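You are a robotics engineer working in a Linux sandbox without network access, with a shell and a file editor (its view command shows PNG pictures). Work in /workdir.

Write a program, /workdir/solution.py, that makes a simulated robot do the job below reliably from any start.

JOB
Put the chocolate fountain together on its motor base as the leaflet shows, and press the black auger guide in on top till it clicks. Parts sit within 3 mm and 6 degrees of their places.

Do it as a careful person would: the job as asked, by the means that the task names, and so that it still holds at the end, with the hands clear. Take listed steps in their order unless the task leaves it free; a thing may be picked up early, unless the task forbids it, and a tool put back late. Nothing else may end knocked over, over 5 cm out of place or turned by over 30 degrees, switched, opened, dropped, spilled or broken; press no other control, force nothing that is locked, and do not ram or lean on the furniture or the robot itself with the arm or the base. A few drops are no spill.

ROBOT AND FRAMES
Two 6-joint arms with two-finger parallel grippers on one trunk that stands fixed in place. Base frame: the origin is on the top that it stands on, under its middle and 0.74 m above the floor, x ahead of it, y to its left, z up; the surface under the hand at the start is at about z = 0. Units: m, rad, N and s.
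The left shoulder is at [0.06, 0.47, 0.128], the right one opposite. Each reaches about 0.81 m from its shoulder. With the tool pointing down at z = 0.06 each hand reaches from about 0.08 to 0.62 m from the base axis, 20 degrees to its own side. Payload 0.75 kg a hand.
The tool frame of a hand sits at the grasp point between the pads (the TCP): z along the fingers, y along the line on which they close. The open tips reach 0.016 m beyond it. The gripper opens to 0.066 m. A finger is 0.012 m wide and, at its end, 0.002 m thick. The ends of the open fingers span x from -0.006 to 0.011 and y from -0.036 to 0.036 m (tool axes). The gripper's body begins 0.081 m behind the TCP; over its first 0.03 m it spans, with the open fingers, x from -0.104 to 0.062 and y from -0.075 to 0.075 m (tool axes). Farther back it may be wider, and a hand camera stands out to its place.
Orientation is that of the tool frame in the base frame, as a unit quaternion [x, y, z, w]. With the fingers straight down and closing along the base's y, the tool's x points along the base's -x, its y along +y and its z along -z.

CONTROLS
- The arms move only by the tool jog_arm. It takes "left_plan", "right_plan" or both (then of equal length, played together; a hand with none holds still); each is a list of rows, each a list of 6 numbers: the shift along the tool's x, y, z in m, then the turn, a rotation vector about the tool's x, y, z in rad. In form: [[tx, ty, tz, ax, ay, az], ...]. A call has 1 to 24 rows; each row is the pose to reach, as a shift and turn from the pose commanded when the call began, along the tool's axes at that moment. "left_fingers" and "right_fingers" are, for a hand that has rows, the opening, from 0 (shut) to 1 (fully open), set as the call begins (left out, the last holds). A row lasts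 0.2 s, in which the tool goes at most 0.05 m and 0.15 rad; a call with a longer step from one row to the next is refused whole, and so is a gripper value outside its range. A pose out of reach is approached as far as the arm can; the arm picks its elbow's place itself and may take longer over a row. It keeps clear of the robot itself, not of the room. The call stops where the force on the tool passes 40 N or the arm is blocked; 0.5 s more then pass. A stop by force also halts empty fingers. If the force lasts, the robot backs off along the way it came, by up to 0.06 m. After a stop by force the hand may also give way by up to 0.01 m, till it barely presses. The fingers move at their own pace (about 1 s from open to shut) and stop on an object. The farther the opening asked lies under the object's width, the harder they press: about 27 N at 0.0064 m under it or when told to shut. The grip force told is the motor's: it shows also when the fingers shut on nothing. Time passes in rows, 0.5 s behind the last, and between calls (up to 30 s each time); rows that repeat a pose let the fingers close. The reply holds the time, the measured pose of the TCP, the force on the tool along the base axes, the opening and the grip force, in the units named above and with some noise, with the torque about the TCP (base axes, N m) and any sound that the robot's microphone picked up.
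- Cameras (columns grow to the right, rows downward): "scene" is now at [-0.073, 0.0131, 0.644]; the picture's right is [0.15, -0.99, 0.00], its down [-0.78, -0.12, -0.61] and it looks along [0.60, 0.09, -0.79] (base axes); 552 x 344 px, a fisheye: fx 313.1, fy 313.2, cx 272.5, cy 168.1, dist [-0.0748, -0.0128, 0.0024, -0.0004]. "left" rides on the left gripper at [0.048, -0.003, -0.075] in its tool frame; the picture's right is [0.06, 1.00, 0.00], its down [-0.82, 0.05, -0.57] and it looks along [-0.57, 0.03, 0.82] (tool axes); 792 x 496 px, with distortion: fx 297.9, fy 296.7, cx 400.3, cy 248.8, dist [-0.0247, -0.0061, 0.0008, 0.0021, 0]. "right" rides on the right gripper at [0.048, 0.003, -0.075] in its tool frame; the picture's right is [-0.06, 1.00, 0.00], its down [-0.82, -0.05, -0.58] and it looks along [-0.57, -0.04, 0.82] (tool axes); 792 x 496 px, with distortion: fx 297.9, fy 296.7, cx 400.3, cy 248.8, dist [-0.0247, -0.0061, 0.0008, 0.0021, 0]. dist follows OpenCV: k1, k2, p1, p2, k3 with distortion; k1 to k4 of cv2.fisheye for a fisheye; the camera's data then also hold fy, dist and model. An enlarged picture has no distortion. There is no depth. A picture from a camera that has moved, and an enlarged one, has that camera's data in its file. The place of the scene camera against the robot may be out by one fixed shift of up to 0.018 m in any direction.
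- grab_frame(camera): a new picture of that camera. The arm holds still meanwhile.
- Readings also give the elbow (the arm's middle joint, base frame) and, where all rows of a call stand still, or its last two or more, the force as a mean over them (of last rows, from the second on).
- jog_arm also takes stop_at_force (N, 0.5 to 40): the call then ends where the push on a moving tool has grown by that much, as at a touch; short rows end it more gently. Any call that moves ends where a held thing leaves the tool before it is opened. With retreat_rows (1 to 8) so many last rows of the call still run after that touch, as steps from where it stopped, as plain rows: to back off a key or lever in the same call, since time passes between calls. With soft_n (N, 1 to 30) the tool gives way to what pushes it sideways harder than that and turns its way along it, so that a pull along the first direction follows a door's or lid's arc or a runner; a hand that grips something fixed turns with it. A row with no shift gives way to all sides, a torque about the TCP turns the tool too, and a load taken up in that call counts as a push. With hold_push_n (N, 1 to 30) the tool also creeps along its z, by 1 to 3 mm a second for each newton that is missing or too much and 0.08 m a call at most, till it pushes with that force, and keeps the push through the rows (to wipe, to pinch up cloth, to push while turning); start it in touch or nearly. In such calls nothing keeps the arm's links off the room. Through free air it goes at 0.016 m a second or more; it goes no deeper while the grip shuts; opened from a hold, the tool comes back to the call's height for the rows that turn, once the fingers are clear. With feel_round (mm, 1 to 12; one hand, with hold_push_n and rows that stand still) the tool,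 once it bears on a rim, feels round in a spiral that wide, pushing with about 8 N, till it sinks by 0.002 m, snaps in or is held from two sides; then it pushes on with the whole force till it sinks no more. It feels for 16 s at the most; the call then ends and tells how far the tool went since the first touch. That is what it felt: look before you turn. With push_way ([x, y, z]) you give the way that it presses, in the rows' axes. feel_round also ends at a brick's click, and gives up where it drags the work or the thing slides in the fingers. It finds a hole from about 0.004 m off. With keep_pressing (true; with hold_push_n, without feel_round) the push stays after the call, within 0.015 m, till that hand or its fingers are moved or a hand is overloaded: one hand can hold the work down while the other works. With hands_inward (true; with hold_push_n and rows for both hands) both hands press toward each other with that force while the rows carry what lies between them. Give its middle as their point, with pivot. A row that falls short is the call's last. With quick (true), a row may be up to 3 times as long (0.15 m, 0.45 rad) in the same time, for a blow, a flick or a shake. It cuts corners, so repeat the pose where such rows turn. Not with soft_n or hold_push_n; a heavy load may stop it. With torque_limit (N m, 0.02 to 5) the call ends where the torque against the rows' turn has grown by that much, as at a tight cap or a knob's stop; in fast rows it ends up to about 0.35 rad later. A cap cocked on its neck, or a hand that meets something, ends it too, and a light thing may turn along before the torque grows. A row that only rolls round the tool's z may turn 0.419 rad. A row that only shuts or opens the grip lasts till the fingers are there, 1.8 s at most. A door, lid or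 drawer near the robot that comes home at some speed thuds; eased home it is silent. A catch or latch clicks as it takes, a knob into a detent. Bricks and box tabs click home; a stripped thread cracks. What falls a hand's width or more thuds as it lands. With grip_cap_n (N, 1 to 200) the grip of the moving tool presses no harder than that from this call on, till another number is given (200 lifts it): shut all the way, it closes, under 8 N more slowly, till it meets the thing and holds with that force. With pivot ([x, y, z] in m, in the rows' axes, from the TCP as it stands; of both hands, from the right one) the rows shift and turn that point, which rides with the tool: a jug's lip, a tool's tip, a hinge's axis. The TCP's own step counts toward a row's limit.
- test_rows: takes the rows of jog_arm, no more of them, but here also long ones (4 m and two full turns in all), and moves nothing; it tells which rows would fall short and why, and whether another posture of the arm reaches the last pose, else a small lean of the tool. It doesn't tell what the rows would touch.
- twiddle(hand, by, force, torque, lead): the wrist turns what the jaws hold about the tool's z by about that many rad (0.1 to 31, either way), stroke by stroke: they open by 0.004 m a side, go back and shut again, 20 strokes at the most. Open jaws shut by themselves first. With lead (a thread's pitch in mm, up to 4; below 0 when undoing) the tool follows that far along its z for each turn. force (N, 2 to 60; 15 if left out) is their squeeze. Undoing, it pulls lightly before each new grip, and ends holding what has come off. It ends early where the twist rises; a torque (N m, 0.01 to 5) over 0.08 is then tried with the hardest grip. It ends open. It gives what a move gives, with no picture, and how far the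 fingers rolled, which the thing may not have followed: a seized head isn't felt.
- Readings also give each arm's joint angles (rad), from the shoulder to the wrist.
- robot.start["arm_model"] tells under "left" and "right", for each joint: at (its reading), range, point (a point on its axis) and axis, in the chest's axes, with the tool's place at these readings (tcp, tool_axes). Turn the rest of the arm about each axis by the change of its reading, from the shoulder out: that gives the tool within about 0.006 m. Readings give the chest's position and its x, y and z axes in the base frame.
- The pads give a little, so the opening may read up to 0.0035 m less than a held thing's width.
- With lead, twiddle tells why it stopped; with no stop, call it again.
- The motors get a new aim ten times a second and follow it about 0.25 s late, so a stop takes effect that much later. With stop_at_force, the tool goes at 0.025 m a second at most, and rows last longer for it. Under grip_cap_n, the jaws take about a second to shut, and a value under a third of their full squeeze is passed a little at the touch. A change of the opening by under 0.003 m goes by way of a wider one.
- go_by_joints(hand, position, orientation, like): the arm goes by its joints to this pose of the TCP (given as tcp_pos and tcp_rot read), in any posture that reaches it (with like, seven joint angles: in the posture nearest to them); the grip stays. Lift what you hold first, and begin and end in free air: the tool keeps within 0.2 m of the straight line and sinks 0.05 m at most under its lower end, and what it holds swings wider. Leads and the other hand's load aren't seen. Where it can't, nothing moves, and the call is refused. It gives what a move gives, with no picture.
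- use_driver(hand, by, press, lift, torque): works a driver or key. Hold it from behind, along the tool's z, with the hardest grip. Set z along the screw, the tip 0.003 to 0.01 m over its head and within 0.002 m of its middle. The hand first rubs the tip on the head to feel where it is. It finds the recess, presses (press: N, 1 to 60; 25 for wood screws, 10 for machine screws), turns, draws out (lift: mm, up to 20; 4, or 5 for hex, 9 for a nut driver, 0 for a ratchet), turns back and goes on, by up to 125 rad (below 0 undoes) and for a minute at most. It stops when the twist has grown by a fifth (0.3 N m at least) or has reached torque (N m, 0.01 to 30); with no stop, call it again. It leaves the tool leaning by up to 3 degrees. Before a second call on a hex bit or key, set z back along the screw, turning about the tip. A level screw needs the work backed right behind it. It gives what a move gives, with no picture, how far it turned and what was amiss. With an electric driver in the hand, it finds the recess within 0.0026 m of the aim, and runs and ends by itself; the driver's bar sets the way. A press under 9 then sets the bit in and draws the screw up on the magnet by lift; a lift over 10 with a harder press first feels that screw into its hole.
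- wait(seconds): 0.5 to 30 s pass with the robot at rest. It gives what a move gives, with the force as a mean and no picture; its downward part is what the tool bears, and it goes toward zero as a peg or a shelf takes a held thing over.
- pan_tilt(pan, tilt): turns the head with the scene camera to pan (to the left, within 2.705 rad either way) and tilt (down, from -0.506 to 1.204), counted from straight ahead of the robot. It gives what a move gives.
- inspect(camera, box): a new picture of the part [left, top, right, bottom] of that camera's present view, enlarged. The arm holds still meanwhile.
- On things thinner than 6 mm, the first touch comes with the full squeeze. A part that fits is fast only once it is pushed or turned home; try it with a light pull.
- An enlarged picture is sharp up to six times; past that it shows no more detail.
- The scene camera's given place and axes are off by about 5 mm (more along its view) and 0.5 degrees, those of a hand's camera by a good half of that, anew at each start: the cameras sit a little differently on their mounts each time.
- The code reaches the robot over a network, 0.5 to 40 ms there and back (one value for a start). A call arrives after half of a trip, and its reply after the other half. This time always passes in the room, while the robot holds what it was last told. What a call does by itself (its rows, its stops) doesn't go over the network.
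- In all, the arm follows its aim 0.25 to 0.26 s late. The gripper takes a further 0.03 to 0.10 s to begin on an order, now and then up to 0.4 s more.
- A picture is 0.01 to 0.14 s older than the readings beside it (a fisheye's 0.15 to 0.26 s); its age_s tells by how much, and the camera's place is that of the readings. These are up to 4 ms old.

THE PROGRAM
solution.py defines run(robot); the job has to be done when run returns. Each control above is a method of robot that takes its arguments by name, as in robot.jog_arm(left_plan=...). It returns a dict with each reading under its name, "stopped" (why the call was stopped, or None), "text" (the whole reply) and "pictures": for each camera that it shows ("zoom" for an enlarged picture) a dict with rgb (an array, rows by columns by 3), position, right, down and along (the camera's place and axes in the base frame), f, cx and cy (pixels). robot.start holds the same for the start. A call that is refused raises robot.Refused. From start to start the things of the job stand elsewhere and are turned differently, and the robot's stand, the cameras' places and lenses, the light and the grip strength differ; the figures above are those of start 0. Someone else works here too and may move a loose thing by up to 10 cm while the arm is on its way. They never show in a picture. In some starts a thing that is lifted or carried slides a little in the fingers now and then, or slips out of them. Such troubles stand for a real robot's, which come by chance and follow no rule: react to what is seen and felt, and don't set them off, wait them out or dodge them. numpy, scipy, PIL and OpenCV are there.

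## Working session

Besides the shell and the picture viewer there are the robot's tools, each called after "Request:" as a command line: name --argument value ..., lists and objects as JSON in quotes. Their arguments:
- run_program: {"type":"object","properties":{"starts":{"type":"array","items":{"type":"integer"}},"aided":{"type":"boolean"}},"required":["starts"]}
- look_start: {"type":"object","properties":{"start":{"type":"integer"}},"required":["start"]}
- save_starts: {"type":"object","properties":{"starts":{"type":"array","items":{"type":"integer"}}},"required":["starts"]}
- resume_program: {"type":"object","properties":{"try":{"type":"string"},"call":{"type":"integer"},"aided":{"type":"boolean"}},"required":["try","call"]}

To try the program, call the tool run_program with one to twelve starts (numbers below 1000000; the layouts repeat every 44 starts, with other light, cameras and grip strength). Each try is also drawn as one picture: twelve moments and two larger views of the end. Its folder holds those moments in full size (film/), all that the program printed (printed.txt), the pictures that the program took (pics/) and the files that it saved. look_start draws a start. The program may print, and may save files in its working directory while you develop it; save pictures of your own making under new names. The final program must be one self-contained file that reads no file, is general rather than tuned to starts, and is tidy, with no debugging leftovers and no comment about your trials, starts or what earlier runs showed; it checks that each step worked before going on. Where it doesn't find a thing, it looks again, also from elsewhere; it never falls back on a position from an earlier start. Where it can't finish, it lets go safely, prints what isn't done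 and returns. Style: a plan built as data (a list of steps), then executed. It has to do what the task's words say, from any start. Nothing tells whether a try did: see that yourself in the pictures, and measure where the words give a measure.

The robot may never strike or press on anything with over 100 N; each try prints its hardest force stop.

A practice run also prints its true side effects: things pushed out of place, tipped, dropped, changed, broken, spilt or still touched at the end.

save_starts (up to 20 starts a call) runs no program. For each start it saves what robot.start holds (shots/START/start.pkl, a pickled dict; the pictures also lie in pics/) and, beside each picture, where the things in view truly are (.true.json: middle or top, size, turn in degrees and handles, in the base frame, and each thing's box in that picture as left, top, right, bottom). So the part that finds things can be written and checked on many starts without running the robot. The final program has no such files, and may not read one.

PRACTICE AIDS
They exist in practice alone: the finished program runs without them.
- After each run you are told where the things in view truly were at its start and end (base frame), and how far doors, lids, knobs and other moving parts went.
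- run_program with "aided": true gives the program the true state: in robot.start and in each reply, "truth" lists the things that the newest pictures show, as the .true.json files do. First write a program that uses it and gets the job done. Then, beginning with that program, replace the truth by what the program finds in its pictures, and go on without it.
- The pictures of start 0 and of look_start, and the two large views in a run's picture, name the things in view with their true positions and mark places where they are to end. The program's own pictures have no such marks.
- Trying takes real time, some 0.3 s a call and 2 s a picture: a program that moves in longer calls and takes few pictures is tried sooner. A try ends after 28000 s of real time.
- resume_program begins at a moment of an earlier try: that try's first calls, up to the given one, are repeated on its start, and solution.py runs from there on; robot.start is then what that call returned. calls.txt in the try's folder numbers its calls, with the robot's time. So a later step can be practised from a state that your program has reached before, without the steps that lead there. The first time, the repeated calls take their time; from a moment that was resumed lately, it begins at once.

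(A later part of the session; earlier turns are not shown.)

Request:
run_program --starts '[42,43,74,75,76,77,78,79,80,81,82,83]' --aided false

```text
start 42: the program ran to its end; ended at 639 s after 570 calls; force stops 0; side effects: none; picture: runs/065_start42/film.png
truly, at the start (base frame, m): fountain motor base middle [0.338, 0.031, 0.046], turned -92.0 degrees; fountain basin middle [0.39, 0.231, 0.021], turned -87.0 degrees; auger middle [0.178, 0.29, 0.083], turned -67.0 degrees; fountain column middle [0.173, 0.174, 0.074], turned 73.0 degrees; large tier middle [0.318, -0.286, 0.017], turned -81.0 degrees; medium tier middle [0.438, -0.125, 0.017], turned -87.0 degrees; small tier middle [0.064, -0.184, 0.017], turned 32.0 degrees; crown middle [0.295, -0.14, 0.011], turned -104.0 degrees; auger guide middle [0.219, 0.085, 0.017], turned -132.0 degrees; auger stand middle [0.178, 0.29, 0.015], turned -67.0 degrees; leaflet middle [0.619, 0.01, 0.133], turned -90.0 degrees; purple tea tin middle [0.345, -0.44, 0.03], turned -65.0 degrees; green tea tin middle [0.435, -0.44, 0.03], turned -92.0 degrees
truly, at the end (base frame, m): fountain motor base middle [0.338, 0.031, 0.046], turned -92.0 degrees; fountain basin middle [0.338, 0.032, 0.083], turned -99.0 degrees; auger middle [0.338, 0.032, 0.145], turned -32.0 degrees; fountain column middle [0.339, 0.033, 0.14], turned 59.0 degrees; large tier middle [0.339, 0.033, 0.124], turned -115.0 degrees; medium tier middle [0.339, 0.033, 0.15], turned -57.0 degrees; small tier middle [0.338, 0.033, 0.176], turned 77.0 degrees; crown middle [0.339, 0.033, 0.211], turned -62.0 degrees; auger guide middle [0.339, 0.033, 0.223], turned 180.0 degrees; purple tea tin middle [0.345, -0.44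, 0.03], turned -65.0 degrees; green tea tin middle [0.435, -0.44, 0.03], turned -92.0 degrees; auger stand middle [0.178, 0.291, 0.015], turned -67.0 degrees; red tea tin middle [0.345, -0.525, 0.03], turned -74.0 degrees; yellow tea tin middle [0.435, -0.525, 0.03], turned -101.0 degrees; tea scoop middle [0.245, -0.53, 0.009], turned -90.0 degrees; blue tea tin middle [0.345, -0.61, 0.03], turned -83.0 degrees
Trouble: the large tier isn't where it was.
Done: all parts sit in their places, and the auger guide has clicked.

start 43: the program ran to its end; ended at 641 s after 559 calls; force stops 0; side effects: none; picture: runs/065_start43/film.png
truly, at the start (base frame, m): fountain motor base middle [0.257, 0.031, 0.046], turned -88.0 degrees; fountain basin middle [0.289, 0.287, 0.021], turned -88.0 degrees; auger middle [0.124, 0.248, 0.083], turned -110.0 degrees; fountain column middle [0.137, -0.125, 0.074], turned -102.0 degrees; large tier middle [0.334, -0.286, 0.017], turned 90.0 degrees; medium tier middle [0.343, -0.132, 0.017], turned -85.0 degrees; small tier middle [0.177, -0.26, 0.017], turned -34.0 degrees; crown middle [0.009, -0.246, 0.011], turned 114.0 degrees; auger guide middle [0.137, -0.009, 0.017], turned 164.0 degrees; leaflet middle [0.519, 0.01, 0.133], turned -90.0 degrees; green tea tin middle [0.335, -0.44, 0.03], turned -92.0 degrees; purple tea tin middle [0.245, -0.44, 0.03], turned -65.0 degrees; auger stand middle [0.124, 0.248, 0.015], turned -110.0 degrees; yellow tea tin middle [0.335, -0.525, 0.03], turned -101.0 degrees; red tea tin middle [0.245, -0.525, 0.03], turned -74.0 degrees; tea scoop middle [0.145, -0.53, 0.009], turned -90.0 degrees
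truly, at the end (base frame, m): fountain motor base middle [0.257, 0.031, 0.046], turned -88.0 degrees; fountain basin middle [0.257, 0.031, 0.083], turned -119.0 degrees; auger middle [0.257, 0.031, 0.145], turned -124.0 degrees; fountain column middle [0.257, 0.031, 0.14], turned -79.0 degrees; large tier middle [0.258, 0.032, 0.124], turned 123.0 degrees; medium tier middle [0.258, 0.031, 0.15], turned -68.0 degrees; small tier middle [0.258, 0.031, 0.176], turned -16.0 degrees; crown middle [0.257, 0.031, 0.211], turned -9.0 degrees; auger guide middle [0.257, 0.031, 0.223], turned -115.0 degrees; green tea tin middle [0.335, -0.44, 0.03], turned -92.0 degrees; purple tea tin middle [0.245, -0.44, 0.03], turned -65.0 degrees; yellow tea tin middle [0.335, -0.525, 0.03], turned -101.0 degrees; red tea tin middle [0.245, -0.525, 0.03], turned -74.0 degrees; auger stand middle [0.122, 0.247, 0.015], turned -110.0 degrees; tea scoop middle [0.145, -0.53, 0.009], turned -90.0 degrees; black tea tin middle [0.335, -0.61, 0.03], turned -110.0 degrees
Trouble: the right arm didn't get there: stopped in row 10 (right hand): the held thing left the tool; the commanded pose is now the measured one.
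Done: all parts sit in their places, and the auger guide has clicked.

start 74: the program ran to its end; ended at 706 s after 610 calls; force stops 0; side effects: none; picture: runs/065_start74/film.png
truly, at the start (base frame, m): fountain motor base middle [0.343, 0.015, 0.046], turned -87.0 degrees; fountain basin middle [0.396, 0.267, 0.021], turned -85.0 degrees; auger middle [0.216, 0.318, 0.083], turned -85.0 degrees; fountain column middle [0.098, -0.09, 0.074], turned 69.0 degrees; large tier middle [0.386, -0.305, 0.017], turned -169.0 degrees; medium tier middle [0.44, -0.115, 0.017], turned -90.0 degrees; small tier middle [0.177, -0.301, 0.017], turned -146.0 degrees; crown middle [0.268, -0.15, 0.011], turned 131.0 degrees; auger guide middle [0.475, 0.101, 0.017], turned -58.0 degrees; auger stand middle [0.216, 0.318, 0.015], turned -85.0 degrees; leaflet middle [0.619, 0.01, 0.133], turned -90.0 degrees; purple tea tin middle [0.345, -0.44, 0.03], turned -65.0 degrees; green tea tin middle [0.435, -0.44, 0.03], turned -92.0 degrees; red tea tin middle [0.345, -0.525, 0.03], turned -74.0 degrees
truly, at the end (base frame, m): fountain motor base middle [0.343, 0.015, 0.046], turned -87.0 degrees; fountain basin middle [0.344, 0.015, 0.083], turned -118.0 degrees; auger middle [0.344, 0.015, 0.145], turned -61.0 degrees; fountain column middle [0.344, 0.016, 0.14], turned 93.0 degrees; large tier middle [0.344, 0.016, 0.124], turned -137.0 degrees; medium tier middle [0.344, 0.016, 0.15], turned -93.0 degrees; small tier middle [0.344, 0.016, 0.176], turned 154.0 degrees; crown middle [0.344, 0.015, 0.211], turned 149.0 degrees; auger guide middle [0.344, 0.016, 0.223], turned -36.0 degrees; purple tea tin middle [0.345, -0.44, 0.03], turned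 -65.0 degrees; green tea tin middle [0.435, -0.44, 0.03], turned -92.0 degrees; auger stand middle [0.215, 0.32, 0.015], turned -85.0 degrees; red tea tin middle [0.345, -0.525, 0.03], turned -74.0 degrees; yellow tea tin middle [0.435, -0.525, 0.03], turned -101.0 degrees; tea scoop middle [0.245, -0.53, 0.009], turned -90.0 degrees; blue tea tin middle [0.345, -0.61, 0.03], turned -83.0 degrees
Trouble: the large tier isn't where it was.
Done: all parts sit in their places, and the auger guide has clicked.

start 75: the program ran to its end; ended at 690 s after 608 calls; force stops 0; side effects: none; picture: runs/065_start75/film.png
truly, at the start (base frame, m): fountain motor base middle [0.287, 0.101, 0.046], turned 158.0 degrees; fountain basin middle [0.305, 0.31, 0.021], turned -90.0 degrees; auger middle [0.098, 0.343, 0.083], turned -117.0 degrees; fountain column middle [0.058, 0.095, 0.074], turned -55.0 degrees; large tier middle [0.294, -0.227, 0.017], turned -92.0 degrees; medium tier middle [0.335, -0.078, 0.017], turned -90.0 degrees; small tier middle [0.005, -0.273, 0.017], turned -152.0 degrees; crown middle [0.132, -0.114, 0.011], turned 33.0 degrees; auger guide middle [0.044, -0.079, 0.017], turned 138.0 degrees; leaflet middle [0.519, 0.06, 0.133], turned -90.0 degrees; green tea tin middle [0.335, -0.39, 0.03], turned -92.0 degrees; purple tea tin middle [0.245, -0.39, 0.03], turned -65.0 degrees; yellow tea tin middle [0.335, -0.475, 0.03], turned -101.0 degrees; red tea tin middle [0.245, -0.475, 0.03], turned -74.0 degrees; auger stand middle [0.098, 0.343, 0.015], turned -117.0 degrees; tea scoop middle [0.145, -0.48, 0.009], turned -90.0 degrees
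truly, at the end (base frame, m): fountain motor base middle [0.287, 0.101, 0.046], turned 158.0 degrees; fountain basin middle [0.288, 0.101, 0.083], turned -132.0 degrees; fountain column middle [0.288, 0.102, 0.14], turned -30.0 degrees; large tier middle [0.288, 0.102, 0.124], turned -108.0 degrees; medium tier middle [0.288, 0.101, 0.15], turned -100.0 degrees; small tier middle [0.288, 0.102, 0.176], turned 90.0 degrees; crown middle [0.288, 0.102, 0.211], turned 34.0 degrees; auger guide middle [0.288, 0.102, 0.223], turned -98.0 degrees; green tea tin middle [0.335, -0.39, 0.03], turned -92.0 degrees; purple tea tin middle [0.245, -0.39, 0.03], turned -65.0 degrees; yellow tea tin middle [0.335, -0.475, 0.03], turned -101.0 degrees; red tea tin middle [0.245, -0.475, 0.03], turned -74.0 degrees; auger stand middle [0.099, 0.341, 0.015], turned -117.0 degrees; black tea tin middle [0.335, -0.56, 0.03], turned -110.0 degrees; blue tea tin middle [0.245, -0.56, 0.03], turned -83.0 degrees; tea scoop middle [0.145, -0.48, 0.009], turned -90.0 degrees
Trouble: the basin isn't where it was.
Done: all parts sit in their places, and the auger guide has clicked.

start 76: the program ran to its end; ended at 532 s after 477 calls; force stops 0; side effects: none; picture: runs/065_start76/film.png
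truly, at the start (base frame, m): fountain motor base middle [0.299, -0.011, 0.046], turned -83.0 degrees; fountain basin middle [0.388, 0.251, 0.021], turned -178.0 degrees; auger middle [0.153, 0.274, 0.083], turned -91.0 degrees; fountain column middle [0.192, 0.183, 0.074], turned 72.0 degrees; large tier middle [0.412, -0.29, 0.017], turned -91.0 degrees; medium tier middle [0.44, -0.115, 0.017], turned -90.0 degrees; small tier middle [0.26, -0.231, 0.017], turned -94.0 degrees; crown middle [0.144, -0.05, 0.011], turned -172.0 degrees; auger guide middle [0.163, -0.134, 0.017], turned 41.0 degrees; leaflet middle [0.619, 0.01, 0.133], turned -90.0 degrees; auger stand middle [0.153, 0.274, 0.015], turned -91.0 degrees; purple tea tin middle [0.345, -0.44, 0.03], turned -65.0 degrees; green tea tin middle [0.435, -0.44, 0.03], turned -92.0 degrees; red tea tin middle [0.345, -0.525, 0.03], turned -74.0 degrees; tea scoop middle [0.245, -0.53, 0.009], turned -90.0 degrees
truly, at the end (base frame, m): fountain motor base middle [0.299, -0.011, 0.046], turned -83.0 degrees; fountain basin middle [0.298, -0.011, 0.083], turned 150.0 degrees; fountain column middle [0.298, -0.011, 0.14], turned 54.0 degrees; large tier middle [0.298, -0.01, 0.124], turned -51.0 degrees; medium tier middle [0.299, -0.01, 0.15], turned -81.0 degrees; small tier middle [0.298, -0.01, 0.176], turned -114.0 degrees; crown middle [0.298, -0.01, 0.211], turned -103.0 degrees; auger guide middle [0.298, -0.011, 0.223], turned 95.0 degrees; purple tea tin middle [0.345, -0.44, 0.03], turned -65.0 degrees; green tea tin middle [0.435, -0.44, 0.03], turned -92.0 degrees; red tea tin middle [0.345, -0.525, 0.03], turned -74.0 degrees; auger stand middle [0.152, 0.274, 0.015], turned -91.0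 degrees; yellow tea tin middle [0.435, -0.525, 0.03], turned -101.0 degrees; tea scoop middle [0.245, -0.53, 0.009], turned -90.0 degrees; blue tea tin middle [0.345, -0.61, 0.03], turned -83.0 degrees; black tea tin middle [0.435, -0.61, 0.03], turned -110.0 degrees
Done: all parts sit in their places, and the auger guide has clicked.

start 77: the program ran to its end; ended at 632 s after 545 calls; force stops 0; side effects: none; picture: runs/065_start77/film.png
truly, at the start (base frame, m): fountain motor base middle [0.176, 0.098, 0.046], turned 175.0 degrees; fountain basin middle [0.39, 0.39, 0.021], turned -90.0 degrees; auger middle [0.199, 0.383, 0.083], turned -60.0 degrees; fountain column middle [0.124, 0.23, 0.074], turned 167.0 degrees; large tier middle [0.41, -0.128, 0.017], turned -94.0 degrees; medium tier middle [0.435, 0.039, 0.017], turned -95.0 degrees; small tier middle [0.195, -0.172, 0.017], turned 52.0 degrees; crown middle [0.319, 0.143, 0.011], turned -168.0 degrees; auger guide middle [0.293, 0.018, 0.017], turned -156.0 degrees; purple tea tin middle [0.345, -0.29, 0.03], turned -65.0 degrees; green tea tin middle [0.435, -0.29, 0.03], turned -92.0 degrees; leaflet middle [0.619, 0.16, 0.133], turned -90.0 degrees; auger stand middle [0.199, 0.383, 0.015], turned -60.0 degrees; red tea tin middle [0.345, -0.375, 0.03], turned -74.0 degrees; yellow tea tin middle [0.435, -0.375, 0.03], turned -101.0 degrees; tea scoop middle [0.245, -0.38, 0.009], turned -90.0 degrees
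truly, at the end (base frame, m): fountain motor base middle [0.176, 0.098, 0.046], turned 175.0 degrees; fountain basin middle [0.176, 0.098, 0.083], turned -134.0 degrees; auger middle [0.176, 0.098, 0.145], turned -84.0 degrees; fountain column middle [0.176, 0.097, 0.14], turned -61.0 degrees; large tier middle [0.175, 0.097, 0.124], turned -65.0 degrees; medium tier middle [0.176, 0.097, 0.15], turned -96.0 degrees; small tier middle [0.176, 0.097, 0.176], turned 89.0 degrees; crown middle [0.176, 0.098, 0.211], turned -170.0 degrees; auger guide middle [0.176, 0.097, 0.223], turned -167.0 degrees; red tea tin middle [0.345, -0.375, 0.03], turned -74.0 degrees; purple tea tin middle [0.345, -0.29, 0.03], turned -65.0 degrees; auger stand middle [0.199, 0.383, 0.015], turned -60.0 degrees; tea scoop middle [0.245, -0.38, 0.009], turned -90.0 degrees; blue tea tin middle [0.345, -0.46, 0.03], turned -83.0 degrees; yellow tea tin middle [0.435, -0.375, 0.03], turned -101.0 degrees; green tea tin middle [0.435, -0.29, 0.03], turned -92.0 degrees
Trouble: the left arm didn't get there: stopped in row 8 (left hand): the held thing left the tool; the commanded pose is now the measured one.
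Trouble: the small tier isn't where it was.
Done: all parts sit in their places, and the auger guide has clicked.

start 78: the program ran to its end; ended at 597 s after 515 calls; force stops 0; side effects: none; picture: runs/065_start78/film.png
truly, at the start (base frame, m): fountain motor base middle [0.294, 0.102, 0.046], turned -87.0 degrees; fountain basin middle [0.392, 0.319, 0.021], turned -93.0 degrees; auger middle [0.104, 0.297, 0.083], turned -56.0 degrees; fountain column middle [0.244, -0.051, 0.074], turned -5.0 degrees; large tier middle [0.338, -0.241, 0.017], turned -76.0 degrees; medium tier middle [0.437, -0.063, 0.017], turned -102.0 degrees; small tier middle [0.087, -0.148, 0.017], turned -170.0 degrees; crown middle [0.14, 0.134, 0.011], turned 137.0 degrees; auger guide middle [0.176, -0.052, 0.017], turned 119.0 degrees; leaflet middle [0.619, 0.06, 0.133], turned -90.0 degrees; purple tea tin middle [0.345, -0.39, 0.03], turned -65.0 degrees; auger stand middle [0.104, 0.297, 0.015], turned -56.0 degrees; green tea tin middle [0.435, -0.39, 0.03], turned -92.0 degrees; red tea tin middle [0.345, -0.475, 0.03], turned -74.0 degrees; yellow tea tin middle [0.435, -0.475, 0.03], turned -101.0 degrees; tea scoop middle [0.245, -0.48, 0.009], turned -90.0 degrees
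truly, at the end (base frame, m): fountain motor base middle [0.294, 0.102, 0.046], turned -87.0 degrees; fountain basin middle [0.294, 0.102, 0.083], turned -121.0 degrees; fountain column middle [0.294, 0.102, 0.14], turned 9.0 degrees; large tier middle [0.294, 0.102, 0.124], turned 32.0 degrees; medium tier middle [0.294, 0.103, 0.15], turned -98.0 degrees; small tier middle [0.294, 0.102, 0.176], turned -138.0 degrees; crown middle [0.294, 0.103, 0.211], turned 124.0 degrees; auger guide middle [0.294, 0.102, 0.223], turned 164.0 degrees; purple tea tin middle [0.345, -0.39, 0.03], turned -65.0 degrees; green tea tin middle [0.435, -0.39, 0.03], turned -92.0 degrees; red tea tin middle [0.345, -0.475, 0.03], turned -74.0 degrees; yellow tea tin middle [0.435, -0.475, 0.03], turned -101.0 degrees; tea scoop middle [0.245, -0.48, 0.009], turned -90.0 degrees; auger stand middle [0.103, 0.297, 0.015], turned -56.0 degrees; blue tea tin middle [0.345, -0.56, 0.03], turned -83.0 degrees; black tea tin middle [0.435, -0.56, 0.03], turned -110.0 degrees
Done: all parts sit in their places, and the auger guide has clicked.

start 79: the program ran to its end; ended at 599 s after 524 calls; force stops 0; side effects: none; picture: runs/065_start79/film.png
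truly, at the start (base frame, m): fountain motor base middle [0.227, 0.196, 0.046], turned -20.0 degrees; fountain basin middle [0.431, 0.477, 0.021], turned -168.0 degrees; auger middle [0.156, 0.348, 0.083], turned -91.0 degrees; fountain column middle [0.12, 0.045, 0.074], turned 34.0 degrees; large tier middle [0.472, -0.2, 0.017], turned -102.0 degrees; medium tier middle [0.428, 0.025, 0.017], turned -87.0 degrees; small tier middle [0.144, -0.264, 0.017], turned -67.0 degrees; crown middle [0.165, -0.149, 0.011], turned 154.0 degrees; auger guide middle [0.361, 0.225, 0.017], turned 107.0 degrees; auger stand middle [0.156, 0.348, 0.015], turned -91.0 degrees; purple tea tin middle [0.345, -0.34, 0.03], turned -65.0 degrees; leaflet middle [0.619, 0.11, 0.133], turned -90.0 degrees; green tea tin middle [0.435, -0.34, 0.03], turned -92.0 degrees; red tea tin middle [0.345, -0.425, 0.03], turned -74.0 degrees; yellow tea tin middle [0.435, -0.425, 0.03], turned -101.0 degrees; tea scoop middle [0.245, -0.43, 0.009], turned -90.0 degrees
truly, at the end (base frame, m): fountain motor base middle [0.227, 0.196, 0.046], turned -20.0 degrees; fountain basin middle [0.227, 0.196, 0.083], turned 131.0 degrees; fountain column middle [0.227, 0.196, 0.14], turned 56.0 degrees; large tier middle [0.227, 0.196, 0.124], turned -124.0 degrees; medium tier middle [0.228, 0.196, 0.15], turned -84.0 degrees; small tier middle [0.227, 0.196, 0.176], turned -97.0 degrees; crown middle [0.227, 0.196, 0.211], turned 109.0 degrees; auger guide middle [0.227, 0.196, 0.223], turned 110.0 degrees; purple tea tin middle [0.345, -0.34, 0.03], turned -65.0 degrees; auger stand middle [0.155, 0.348, 0.015], turned -91.0 degrees; red tea tin middle [0.345, -0.425, 0.03], turned -74.0 degrees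; green tea tin middle [0.435, -0.34, 0.03], turned -92.0 degrees; tea scoop middle [0.245, -0.43, 0.009], turned -90.0 degrees; yellow tea tin middle [0.435, -0.425, 0.03], turned -101.0 degrees; blue tea tin middle [0.345, -0.51, 0.03], turned -83.0 degrees; black tea tin middle [0.435, -0.51, 0.03], turned -110.0 degrees
Done: all parts sit in their places, and the auger guide has clicked.

start 80: the program ran to its end; ended at 673 s after 565 calls; force stops 0; side effects: none; picture: runs/065_start80/film.png
truly, at the start (base frame, m): fountain motor base middle [0.403, 0.074, 0.046], turned -38.0 degrees; fountain basin middle [0.389, 0.305, 0.021], turned 5.0 degrees; auger middle [0.225, 0.239, 0.083], turned -95.0 degrees; fountain column middle [0.118, 0.194, 0.074], turned 105.0 degrees; large tier middle [0.377, -0.302, 0.017], turned 81.0 degrees; medium tier middle [0.421, -0.115, 0.017], turned -103.0 degrees; small tier middle [0.139, -0.277, 0.017], turned 73.0 degrees; crown middle [0.137, -0.015, 0.011], turned 7.0 degrees; auger guide middle [0.242, 0.153, 0.017], turned -65.0 degrees; auger stand middle [0.225, 0.239, 0.015], turned -95.0 degrees; leaflet middle [0.619, 0.01, 0.133], turned -90.0 degrees; purple tea tin middle [0.345, -0.44, 0.03], turned -65.0 degrees; green tea tin middle [0.435, -0.44, 0.03], turned -92.0 degrees; red tea tin middle [0.345, -0.525, 0.03], turned -74.0 degrees; tea scoop middle [0.245, -0.53, 0.009], turned -90.0 degrees; yellow tea tin middle [0.435, -0.525, 0.03], turned -101.0 degrees
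truly, at the end (base frame, m): fountain motor base middle [0.403, 0.074, 0.046], turned -38.0 degrees; fountain basin middle [0.403, 0.074, 0.083], turned -39.0 degrees; auger middle [0.403, 0.074, 0.145], turned -106.0 degrees; fountain column middle [0.404, 0.074, 0.14], turned -128.0 degrees; large tier middle [0.405, 0.074, 0.124], turned -169.0 degrees; medium tier middle [0.404, 0.073, 0.15], turned -39.0 degrees; small tier middle [0.404, 0.073, 0.176], turned -43.0 degrees; crown middle [0.404, 0.074, 0.211], turned 41.0 degrees; auger guide middle [0.404, 0.074, 0.223], turned -62.0 degrees; purple tea tin middle [0.345, -0.44, 0.03], turned -65.0 degrees; green tea tin middle [0.435, -0.44, 0.03], turned -92.0 degrees; red tea tin middle [0.345, -0.525, 0.03], turned -74.0 degrees; auger stand middle [0.224, 0.239, 0.015], turned -95.0 degrees; yellow tea tin middle [0.435, -0.525, 0.03], turned -101.0 degrees; tea scoop middle [0.245, -0.53, 0.009], turned -90.0 degrees; blue tea tin middle [0.345, -0.61, 0.03], turned -83.0 degrees
Done: all parts sit in their places, and the auger guide has clicked.

start 81: the program ran to its end; ended at 137 s after 180 calls; force stops 0; side effects: none; picture: runs/065_start81/film.png
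truly, at the start (base frame, m): fountain motor base middle [0.383, 0.048, 0.046], turned 169.0 degrees; fountain basin middle [0.394, 0.257, 0.021], turned -92.0 degrees; auger middle [0.148, 0.275, 0.083], turned -110.0 degrees; fountain column middle [0.187, 0.172, 0.074], turned 33.0 degrees; large tier middle [0.467, -0.31, 0.017], turned -98.0 degrees; medium tier middle [0.42, -0.141, 0.017], turned -102.0 degrees; small tier middle [0.158, -0.039, 0.017], turned 24.0 degrees; crown middle [0.18, -0.21, 0.011], turned -143.0 degrees; auger guide middle [0.234, -0.313, 0.017], turned 156.0 degrees; leaflet middle [0.619, 0.01, 0.133], turned -90.0 degrees; purple tea tin middle [0.345, -0.44, 0.03], turned -65.0 degrees; auger stand middle [0.148, 0.275, 0.015], turned -110.0 degrees; green tea tin middle [0.435, -0.44, 0.03], turned -92.0 degrees; red tea tin middle [0.345, -0.525, 0.03], turned -74.0 degrees; tea scoop middle [0.245, -0.53, 0.009], turned -90.0 degrees; yellow tea tin middle [0.435, -0.525, 0.03], turned -101.0 degrees
truly, at the end (base frame, m): fountain motor base middle [0.383, 0.049, 0.046], turned 169.0 degrees; fountain basin middle [0.384, 0.048, 0.083], turned -117.0 degrees; auger middle [0.148, 0.275, 0.083], turned -110.0 degrees; fountain column middle [0.187, 0.172, 0.074], turned 33.0 degrees; large tier middle [0.467, -0.31, 0.017], turned -98.0 degrees; medium tier middle [0.42, -0.141, 0.017], turned -102.0 degrees; small tier middle [0.158, -0.039, 0.017], turned 24.0 degrees; crown middle [0.18, -0.21, 0.011], turned -143.0 degrees; auger guide middle [0.234, -0.313, 0.017], turned 156.0 degrees; purple tea tin middle [0.345, -0.44, 0.03], turned -65.0 degrees; green tea tin middle [0.435, -0.44, 0.03], turned -92.0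 degrees; red tea tin middle [0.345, -0.525, 0.03], turned -74.0 degrees; yellow tea tin middle [0.435, -0.525, 0.03], turned -101.0 degrees; auger stand middle [0.148, 0.275, 0.015], turned -110.0 degrees; tea scoop middle [0.245, -0.53, 0.009], turned -90.0 degrees; blue tea tin middle [0.345, -0.61, 0.03], turned -83.0 degrees
Trouble: the basin has slipped out.
Trouble: the left hand's camera doesn't see the tower.
Trouble: the left hand's camera doesn't see the tower.
Trouble: the left hand's camera doesn't see the tower.
Trouble: the left hand's camera doesn't see the tower.
Trouble: the left hand's camera doesn't see the tower.
Trouble: the left hand's camera doesn't see the tower.
Not done: basin, auger, column, large tier, medium tier, small tier, crown, auger guide.

start 82: the program ran to its end; ended at 661 s after 574 calls; force stops 0; side effects: none; picture: runs/065_start82/film.png
truly, at the start (base frame, m): fountain motor base middle [0.308, 0.023, 0.046], turned -99.0 degrees; fountain basin middle [0.392, 0.259, 0.021], turned -94.0 degrees; auger middle [0.149, 0.282, 0.083], turned -122.0 degrees; fountain column middle [0.076, 0.125, 0.074], turned 64.0 degrees; large tier middle [0.46, -0.29, 0.017], turned -100.0 degrees; medium tier middle [0.411, -0.125, 0.017], turned -81.0 degrees; small tier middle [0.103, -0.268, 0.017], turned 172.0 degrees; crown middle [0.212, -0.185, 0.011], turned 51.0 degrees; auger guide middle [0.106, -0.021, 0.017], turned 134.0 degrees; purple tea tin middle [0.345, -0.44, 0.03], turned -65.0 degrees; green tea tin middle [0.435, -0.44, 0.03], turned -92.0 degrees; leaflet middle [0.617, 0.027, 0.133], turned -90.0 degrees; red tea tin middle [0.345, -0.525, 0.03], turned -74.0 degrees; yellow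 tea tin middle [0.435, -0.525, 0.03], turned -101.0 degrees; tea scoop middle [0.245, -0.53, 0.009], turned -90.0 degrees; auger stand middle [0.149, 0.282, 0.015], turned -122.0 degrees
truly, at the end (base frame, m): fountain motor base middle [0.308, 0.023, 0.046], turned -99.0 degrees; fountain basin middle [0.309, 0.024, 0.083], turned -122.0 degrees; fountain column middle [0.309, 0.024, 0.14], turned 30.0 degrees; large tier middle [0.309, 0.024, 0.124], turned -66.0 degrees; medium tier middle [0.309, 0.024, 0.15], turned -60.0 degrees; small tier middle [0.309, 0.024, 0.176], turned -167.0 degrees; crown middle [0.309, 0.024, 0.211], turned 56.0 degrees; auger guide middle [0.309, 0.024, 0.223], turned 168.0 degrees; purple tea tin middle [0.345, -0.44, 0.03], turned -65.0 degrees; green tea tin middle [0.435, -0.44, 0.03], turned -92.0 degrees; red tea tin middle [0.345, -0.525, 0.03], turned -74.0 degrees; auger stand middle [0.146, 0.282, 0.015], turned -122.0 degrees; yellow tea tin middle [0.435, -0.525, 0.03], turned -101.0 degrees; tea scoop middle [0.245, -0.53, 0.009], turned -90.0 degrees; blue tea tin middle [0.345, -0.61, 0.03], turned -83.0 degrees; black tea tin middle [0.435, -0.61, 0.03], turned -110.0 degrees
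Done: all parts sit in their places, and the auger guide has clicked.

start 83: the program ran to its end; ended at 578 s after 509 calls; force stops 0; side effects: none; picture: runs/065_start83/film.png
truly, at the start (base frame, m): fountain motor base middle [0.321, 0.027, 0.046], turned -90.0 degrees; fountain basin middle [0.389, 0.304, 0.021], turned -86.0 degrees; auger middle [0.219, 0.173, 0.083], turned -101.0 degrees; fountain column middle [0.162, -0.059, 0.074], turned 136.0 degrees; large tier middle [0.47, -0.309, 0.017], turned -96.0 degrees; medium tier middle [0.404, -0.132, 0.017], turned -95.0 degrees; small tier middle [0.14, -0.252, 0.017], turned 178.0 degrees; crown middle [0.247, -0.258, 0.011], turned -151.0 degrees; auger guide middle [0.263, -0.143, 0.017], turned 166.0 degrees; purple tea tin middle [0.345, -0.44, 0.03], turned -65.0 degrees; green tea tin middle [0.435, -0.44, 0.03], turned -92.0 degrees; auger stand middle [0.219, 0.173, 0.015], turned -101.0 degrees; red tea tin middle [0.345, -0.525, 0.03], turned -74.0 degrees; yellow tea tin middle [0.435, -0.525, 0.03], turned -101.0 degrees; leaflet middle [0.619, 0.01, 0.133], turned -90.0 degrees; tea scoop middle [0.245, -0.53, 0.009], turned -90.0 degrees
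truly, at the end (base frame, m): fountain motor base middle [0.321, 0.027, 0.046], turned -90.0 degrees; fountain basin middle [0.321, 0.027, 0.083], turned -118.0 degrees; auger middle [0.321, 0.027, 0.145], turned -117.0 degrees; fountain column middle [0.322, 0.028, 0.14], turned 152.0 degrees; large tier middle [0.322, 0.028, 0.124], turned -63.0 degrees; medium tier middle [0.322, 0.028, 0.15], turned -76.0 degrees; small tier middle [0.322, 0.028, 0.176], turned -147.0 degrees; crown middle [0.322, 0.028, 0.211], turned -160.0 degrees; auger guide middle [0.322, 0.028, 0.223], turned -163.0 degrees; purple tea tin middle [0.345, -0.44, 0.03], turned -65.0 degrees; green tea tin middle [0.435, -0.44, 0.03], turned -92.0 degrees; red tea tin middle [0.345, -0.525, 0.03], turned -74.0 degrees; yellow tea tin middle [0.435, -0.525, 0.03], turned -101.0 degrees; auger stand middle [0.219, 0.173, 0.015], turned -101.0 degrees; tea scoop middle [0.245, -0.53, 0.009], turned -90.0 degrees; blue tea tin middle [0.345, -0.61, 0.03], turned -83.0 degrees
Done: all parts sit in their places, and the auger guide has clicked.
```

```bash
cd /workdir && cp solution.py dev/old10/solution_065.py && ls runs/065_start81 && ls runs/065_start81/pics | tail -70 | tr '\n' ' ' && cut -c1-170 runs/065_start81/calls.txt | sed -n 60,125p
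```

```text
calls.txt
film
film.png
pics
printed.txt
solution.py
161_zoom.json 161_zoom.png 162_zoom.json 162_zoom.png 163_zoom.json 163_zoom.png 164_zoom.json 164_zoom.png 165_zoom.json 165_zoom.png 166_zoom.json 166_zoom.png 167_zoom.json 167_zoom.png 168_zoom.json 168_zoom.png 169_zoom.json 169_zoom.png 170_zoom.json 170_zoom.png 172_zoom.json 172_zoom.png 173_zoom.json 173_zoom.png 176_zoom.json 176_zoom.png 177_zoom.json 177_zoom.png 178_zoom.json 178_zoom.png 179_zoom.json 179_zoom.png 180_zoom.json 180_zoom.png 181_zoom.json 181_zoom.png 182_zoom.json 182_zoom.png 183_zoom.json 183_zoom.png 184_zoom.json 184_zoom.png 185_zoom.json 185_zoom.png 187_zoom.json 187_zoom.png 188_zoom.json 188_zoom.png 190_zoom.json 190_zoom.png 191_zoom.json 191_zoom.png 192_zoom.json 192_zoom.png 193_zoom.json 193_zoom.png 194_zoom.json 194_zoom.png 195_zoom.json 195_zoom.png 196_zoom.json 196_zoom.png 197_zoom.json 197_zoom.png 198_zoom.json 198_zoom.png 199_zoom.json 199_zoom.png 202_zoom.json 202_zoom.png 60 62.8 s wait
61 62.8 s inspect
62 62.9 s inspect
63 63.0 s inspect
64 65.0 s jog_arm
65 65.9 s jog_arm
66 67.7 s jog_arm
67 69.8 s jog_arm
68 71.9 s jog_arm
69 73.7 s jog_arm
70 74.7 s wait
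71 74.7 s inspect
72 74.7 s inspect
73 74.8 s inspect
74 77.4 s jog_arm
75 79.5 s jog_arm
76 81.7 s jog_arm
77 83.4 s jog_arm
78 84.4 s wait
79 84.4 s inspect
80 84.5 s inspect
81 84.6 s inspect
82 86.0 s jog_arm
83 87.8 s jog_arm
84 89.5 s jog_arm
85 91.6 s jog_arm
86 92.6 s wait
87 92.6 s inspect
88 92.7 s inspect
89 92.8 s inspect
90 96.0 s jog_arm
91 96.7 s go_by_joints
92 97.7 s wait
93 98.7 s wait
94 99.8 s jog_arm
95 102.2 s jog_arm
96 105.7 s jog_arm
97 107.2 s jog_arm
98 107.2 s inspect
99 107.4 s inspect
100 107.5 s inspect
101 107.7 s inspect
102 107.9 s inspect
103 108.1 s inspect
104 108.3 s inspect
105 108.5 s inspect
106 108.8 s inspect
107 109.0 s inspect
108 110.2 s wait
109 110.2 s inspect
110 110.9 s inspect
111 112.1 s wait
112 112.1 s inspect
113 112.3 s inspect
114 112.4 s inspect
115 112.7 s inspect
116 112.8 s inspect
117 113.0 s inspect
118 113.2 s inspect
119 113.5 s inspect
120 113.8 s inspect
121 114.0 s inspect
122 115.2 s wait
123 115.3 s inspect
124 116.1 s inspect
125 117.3 s wait
```

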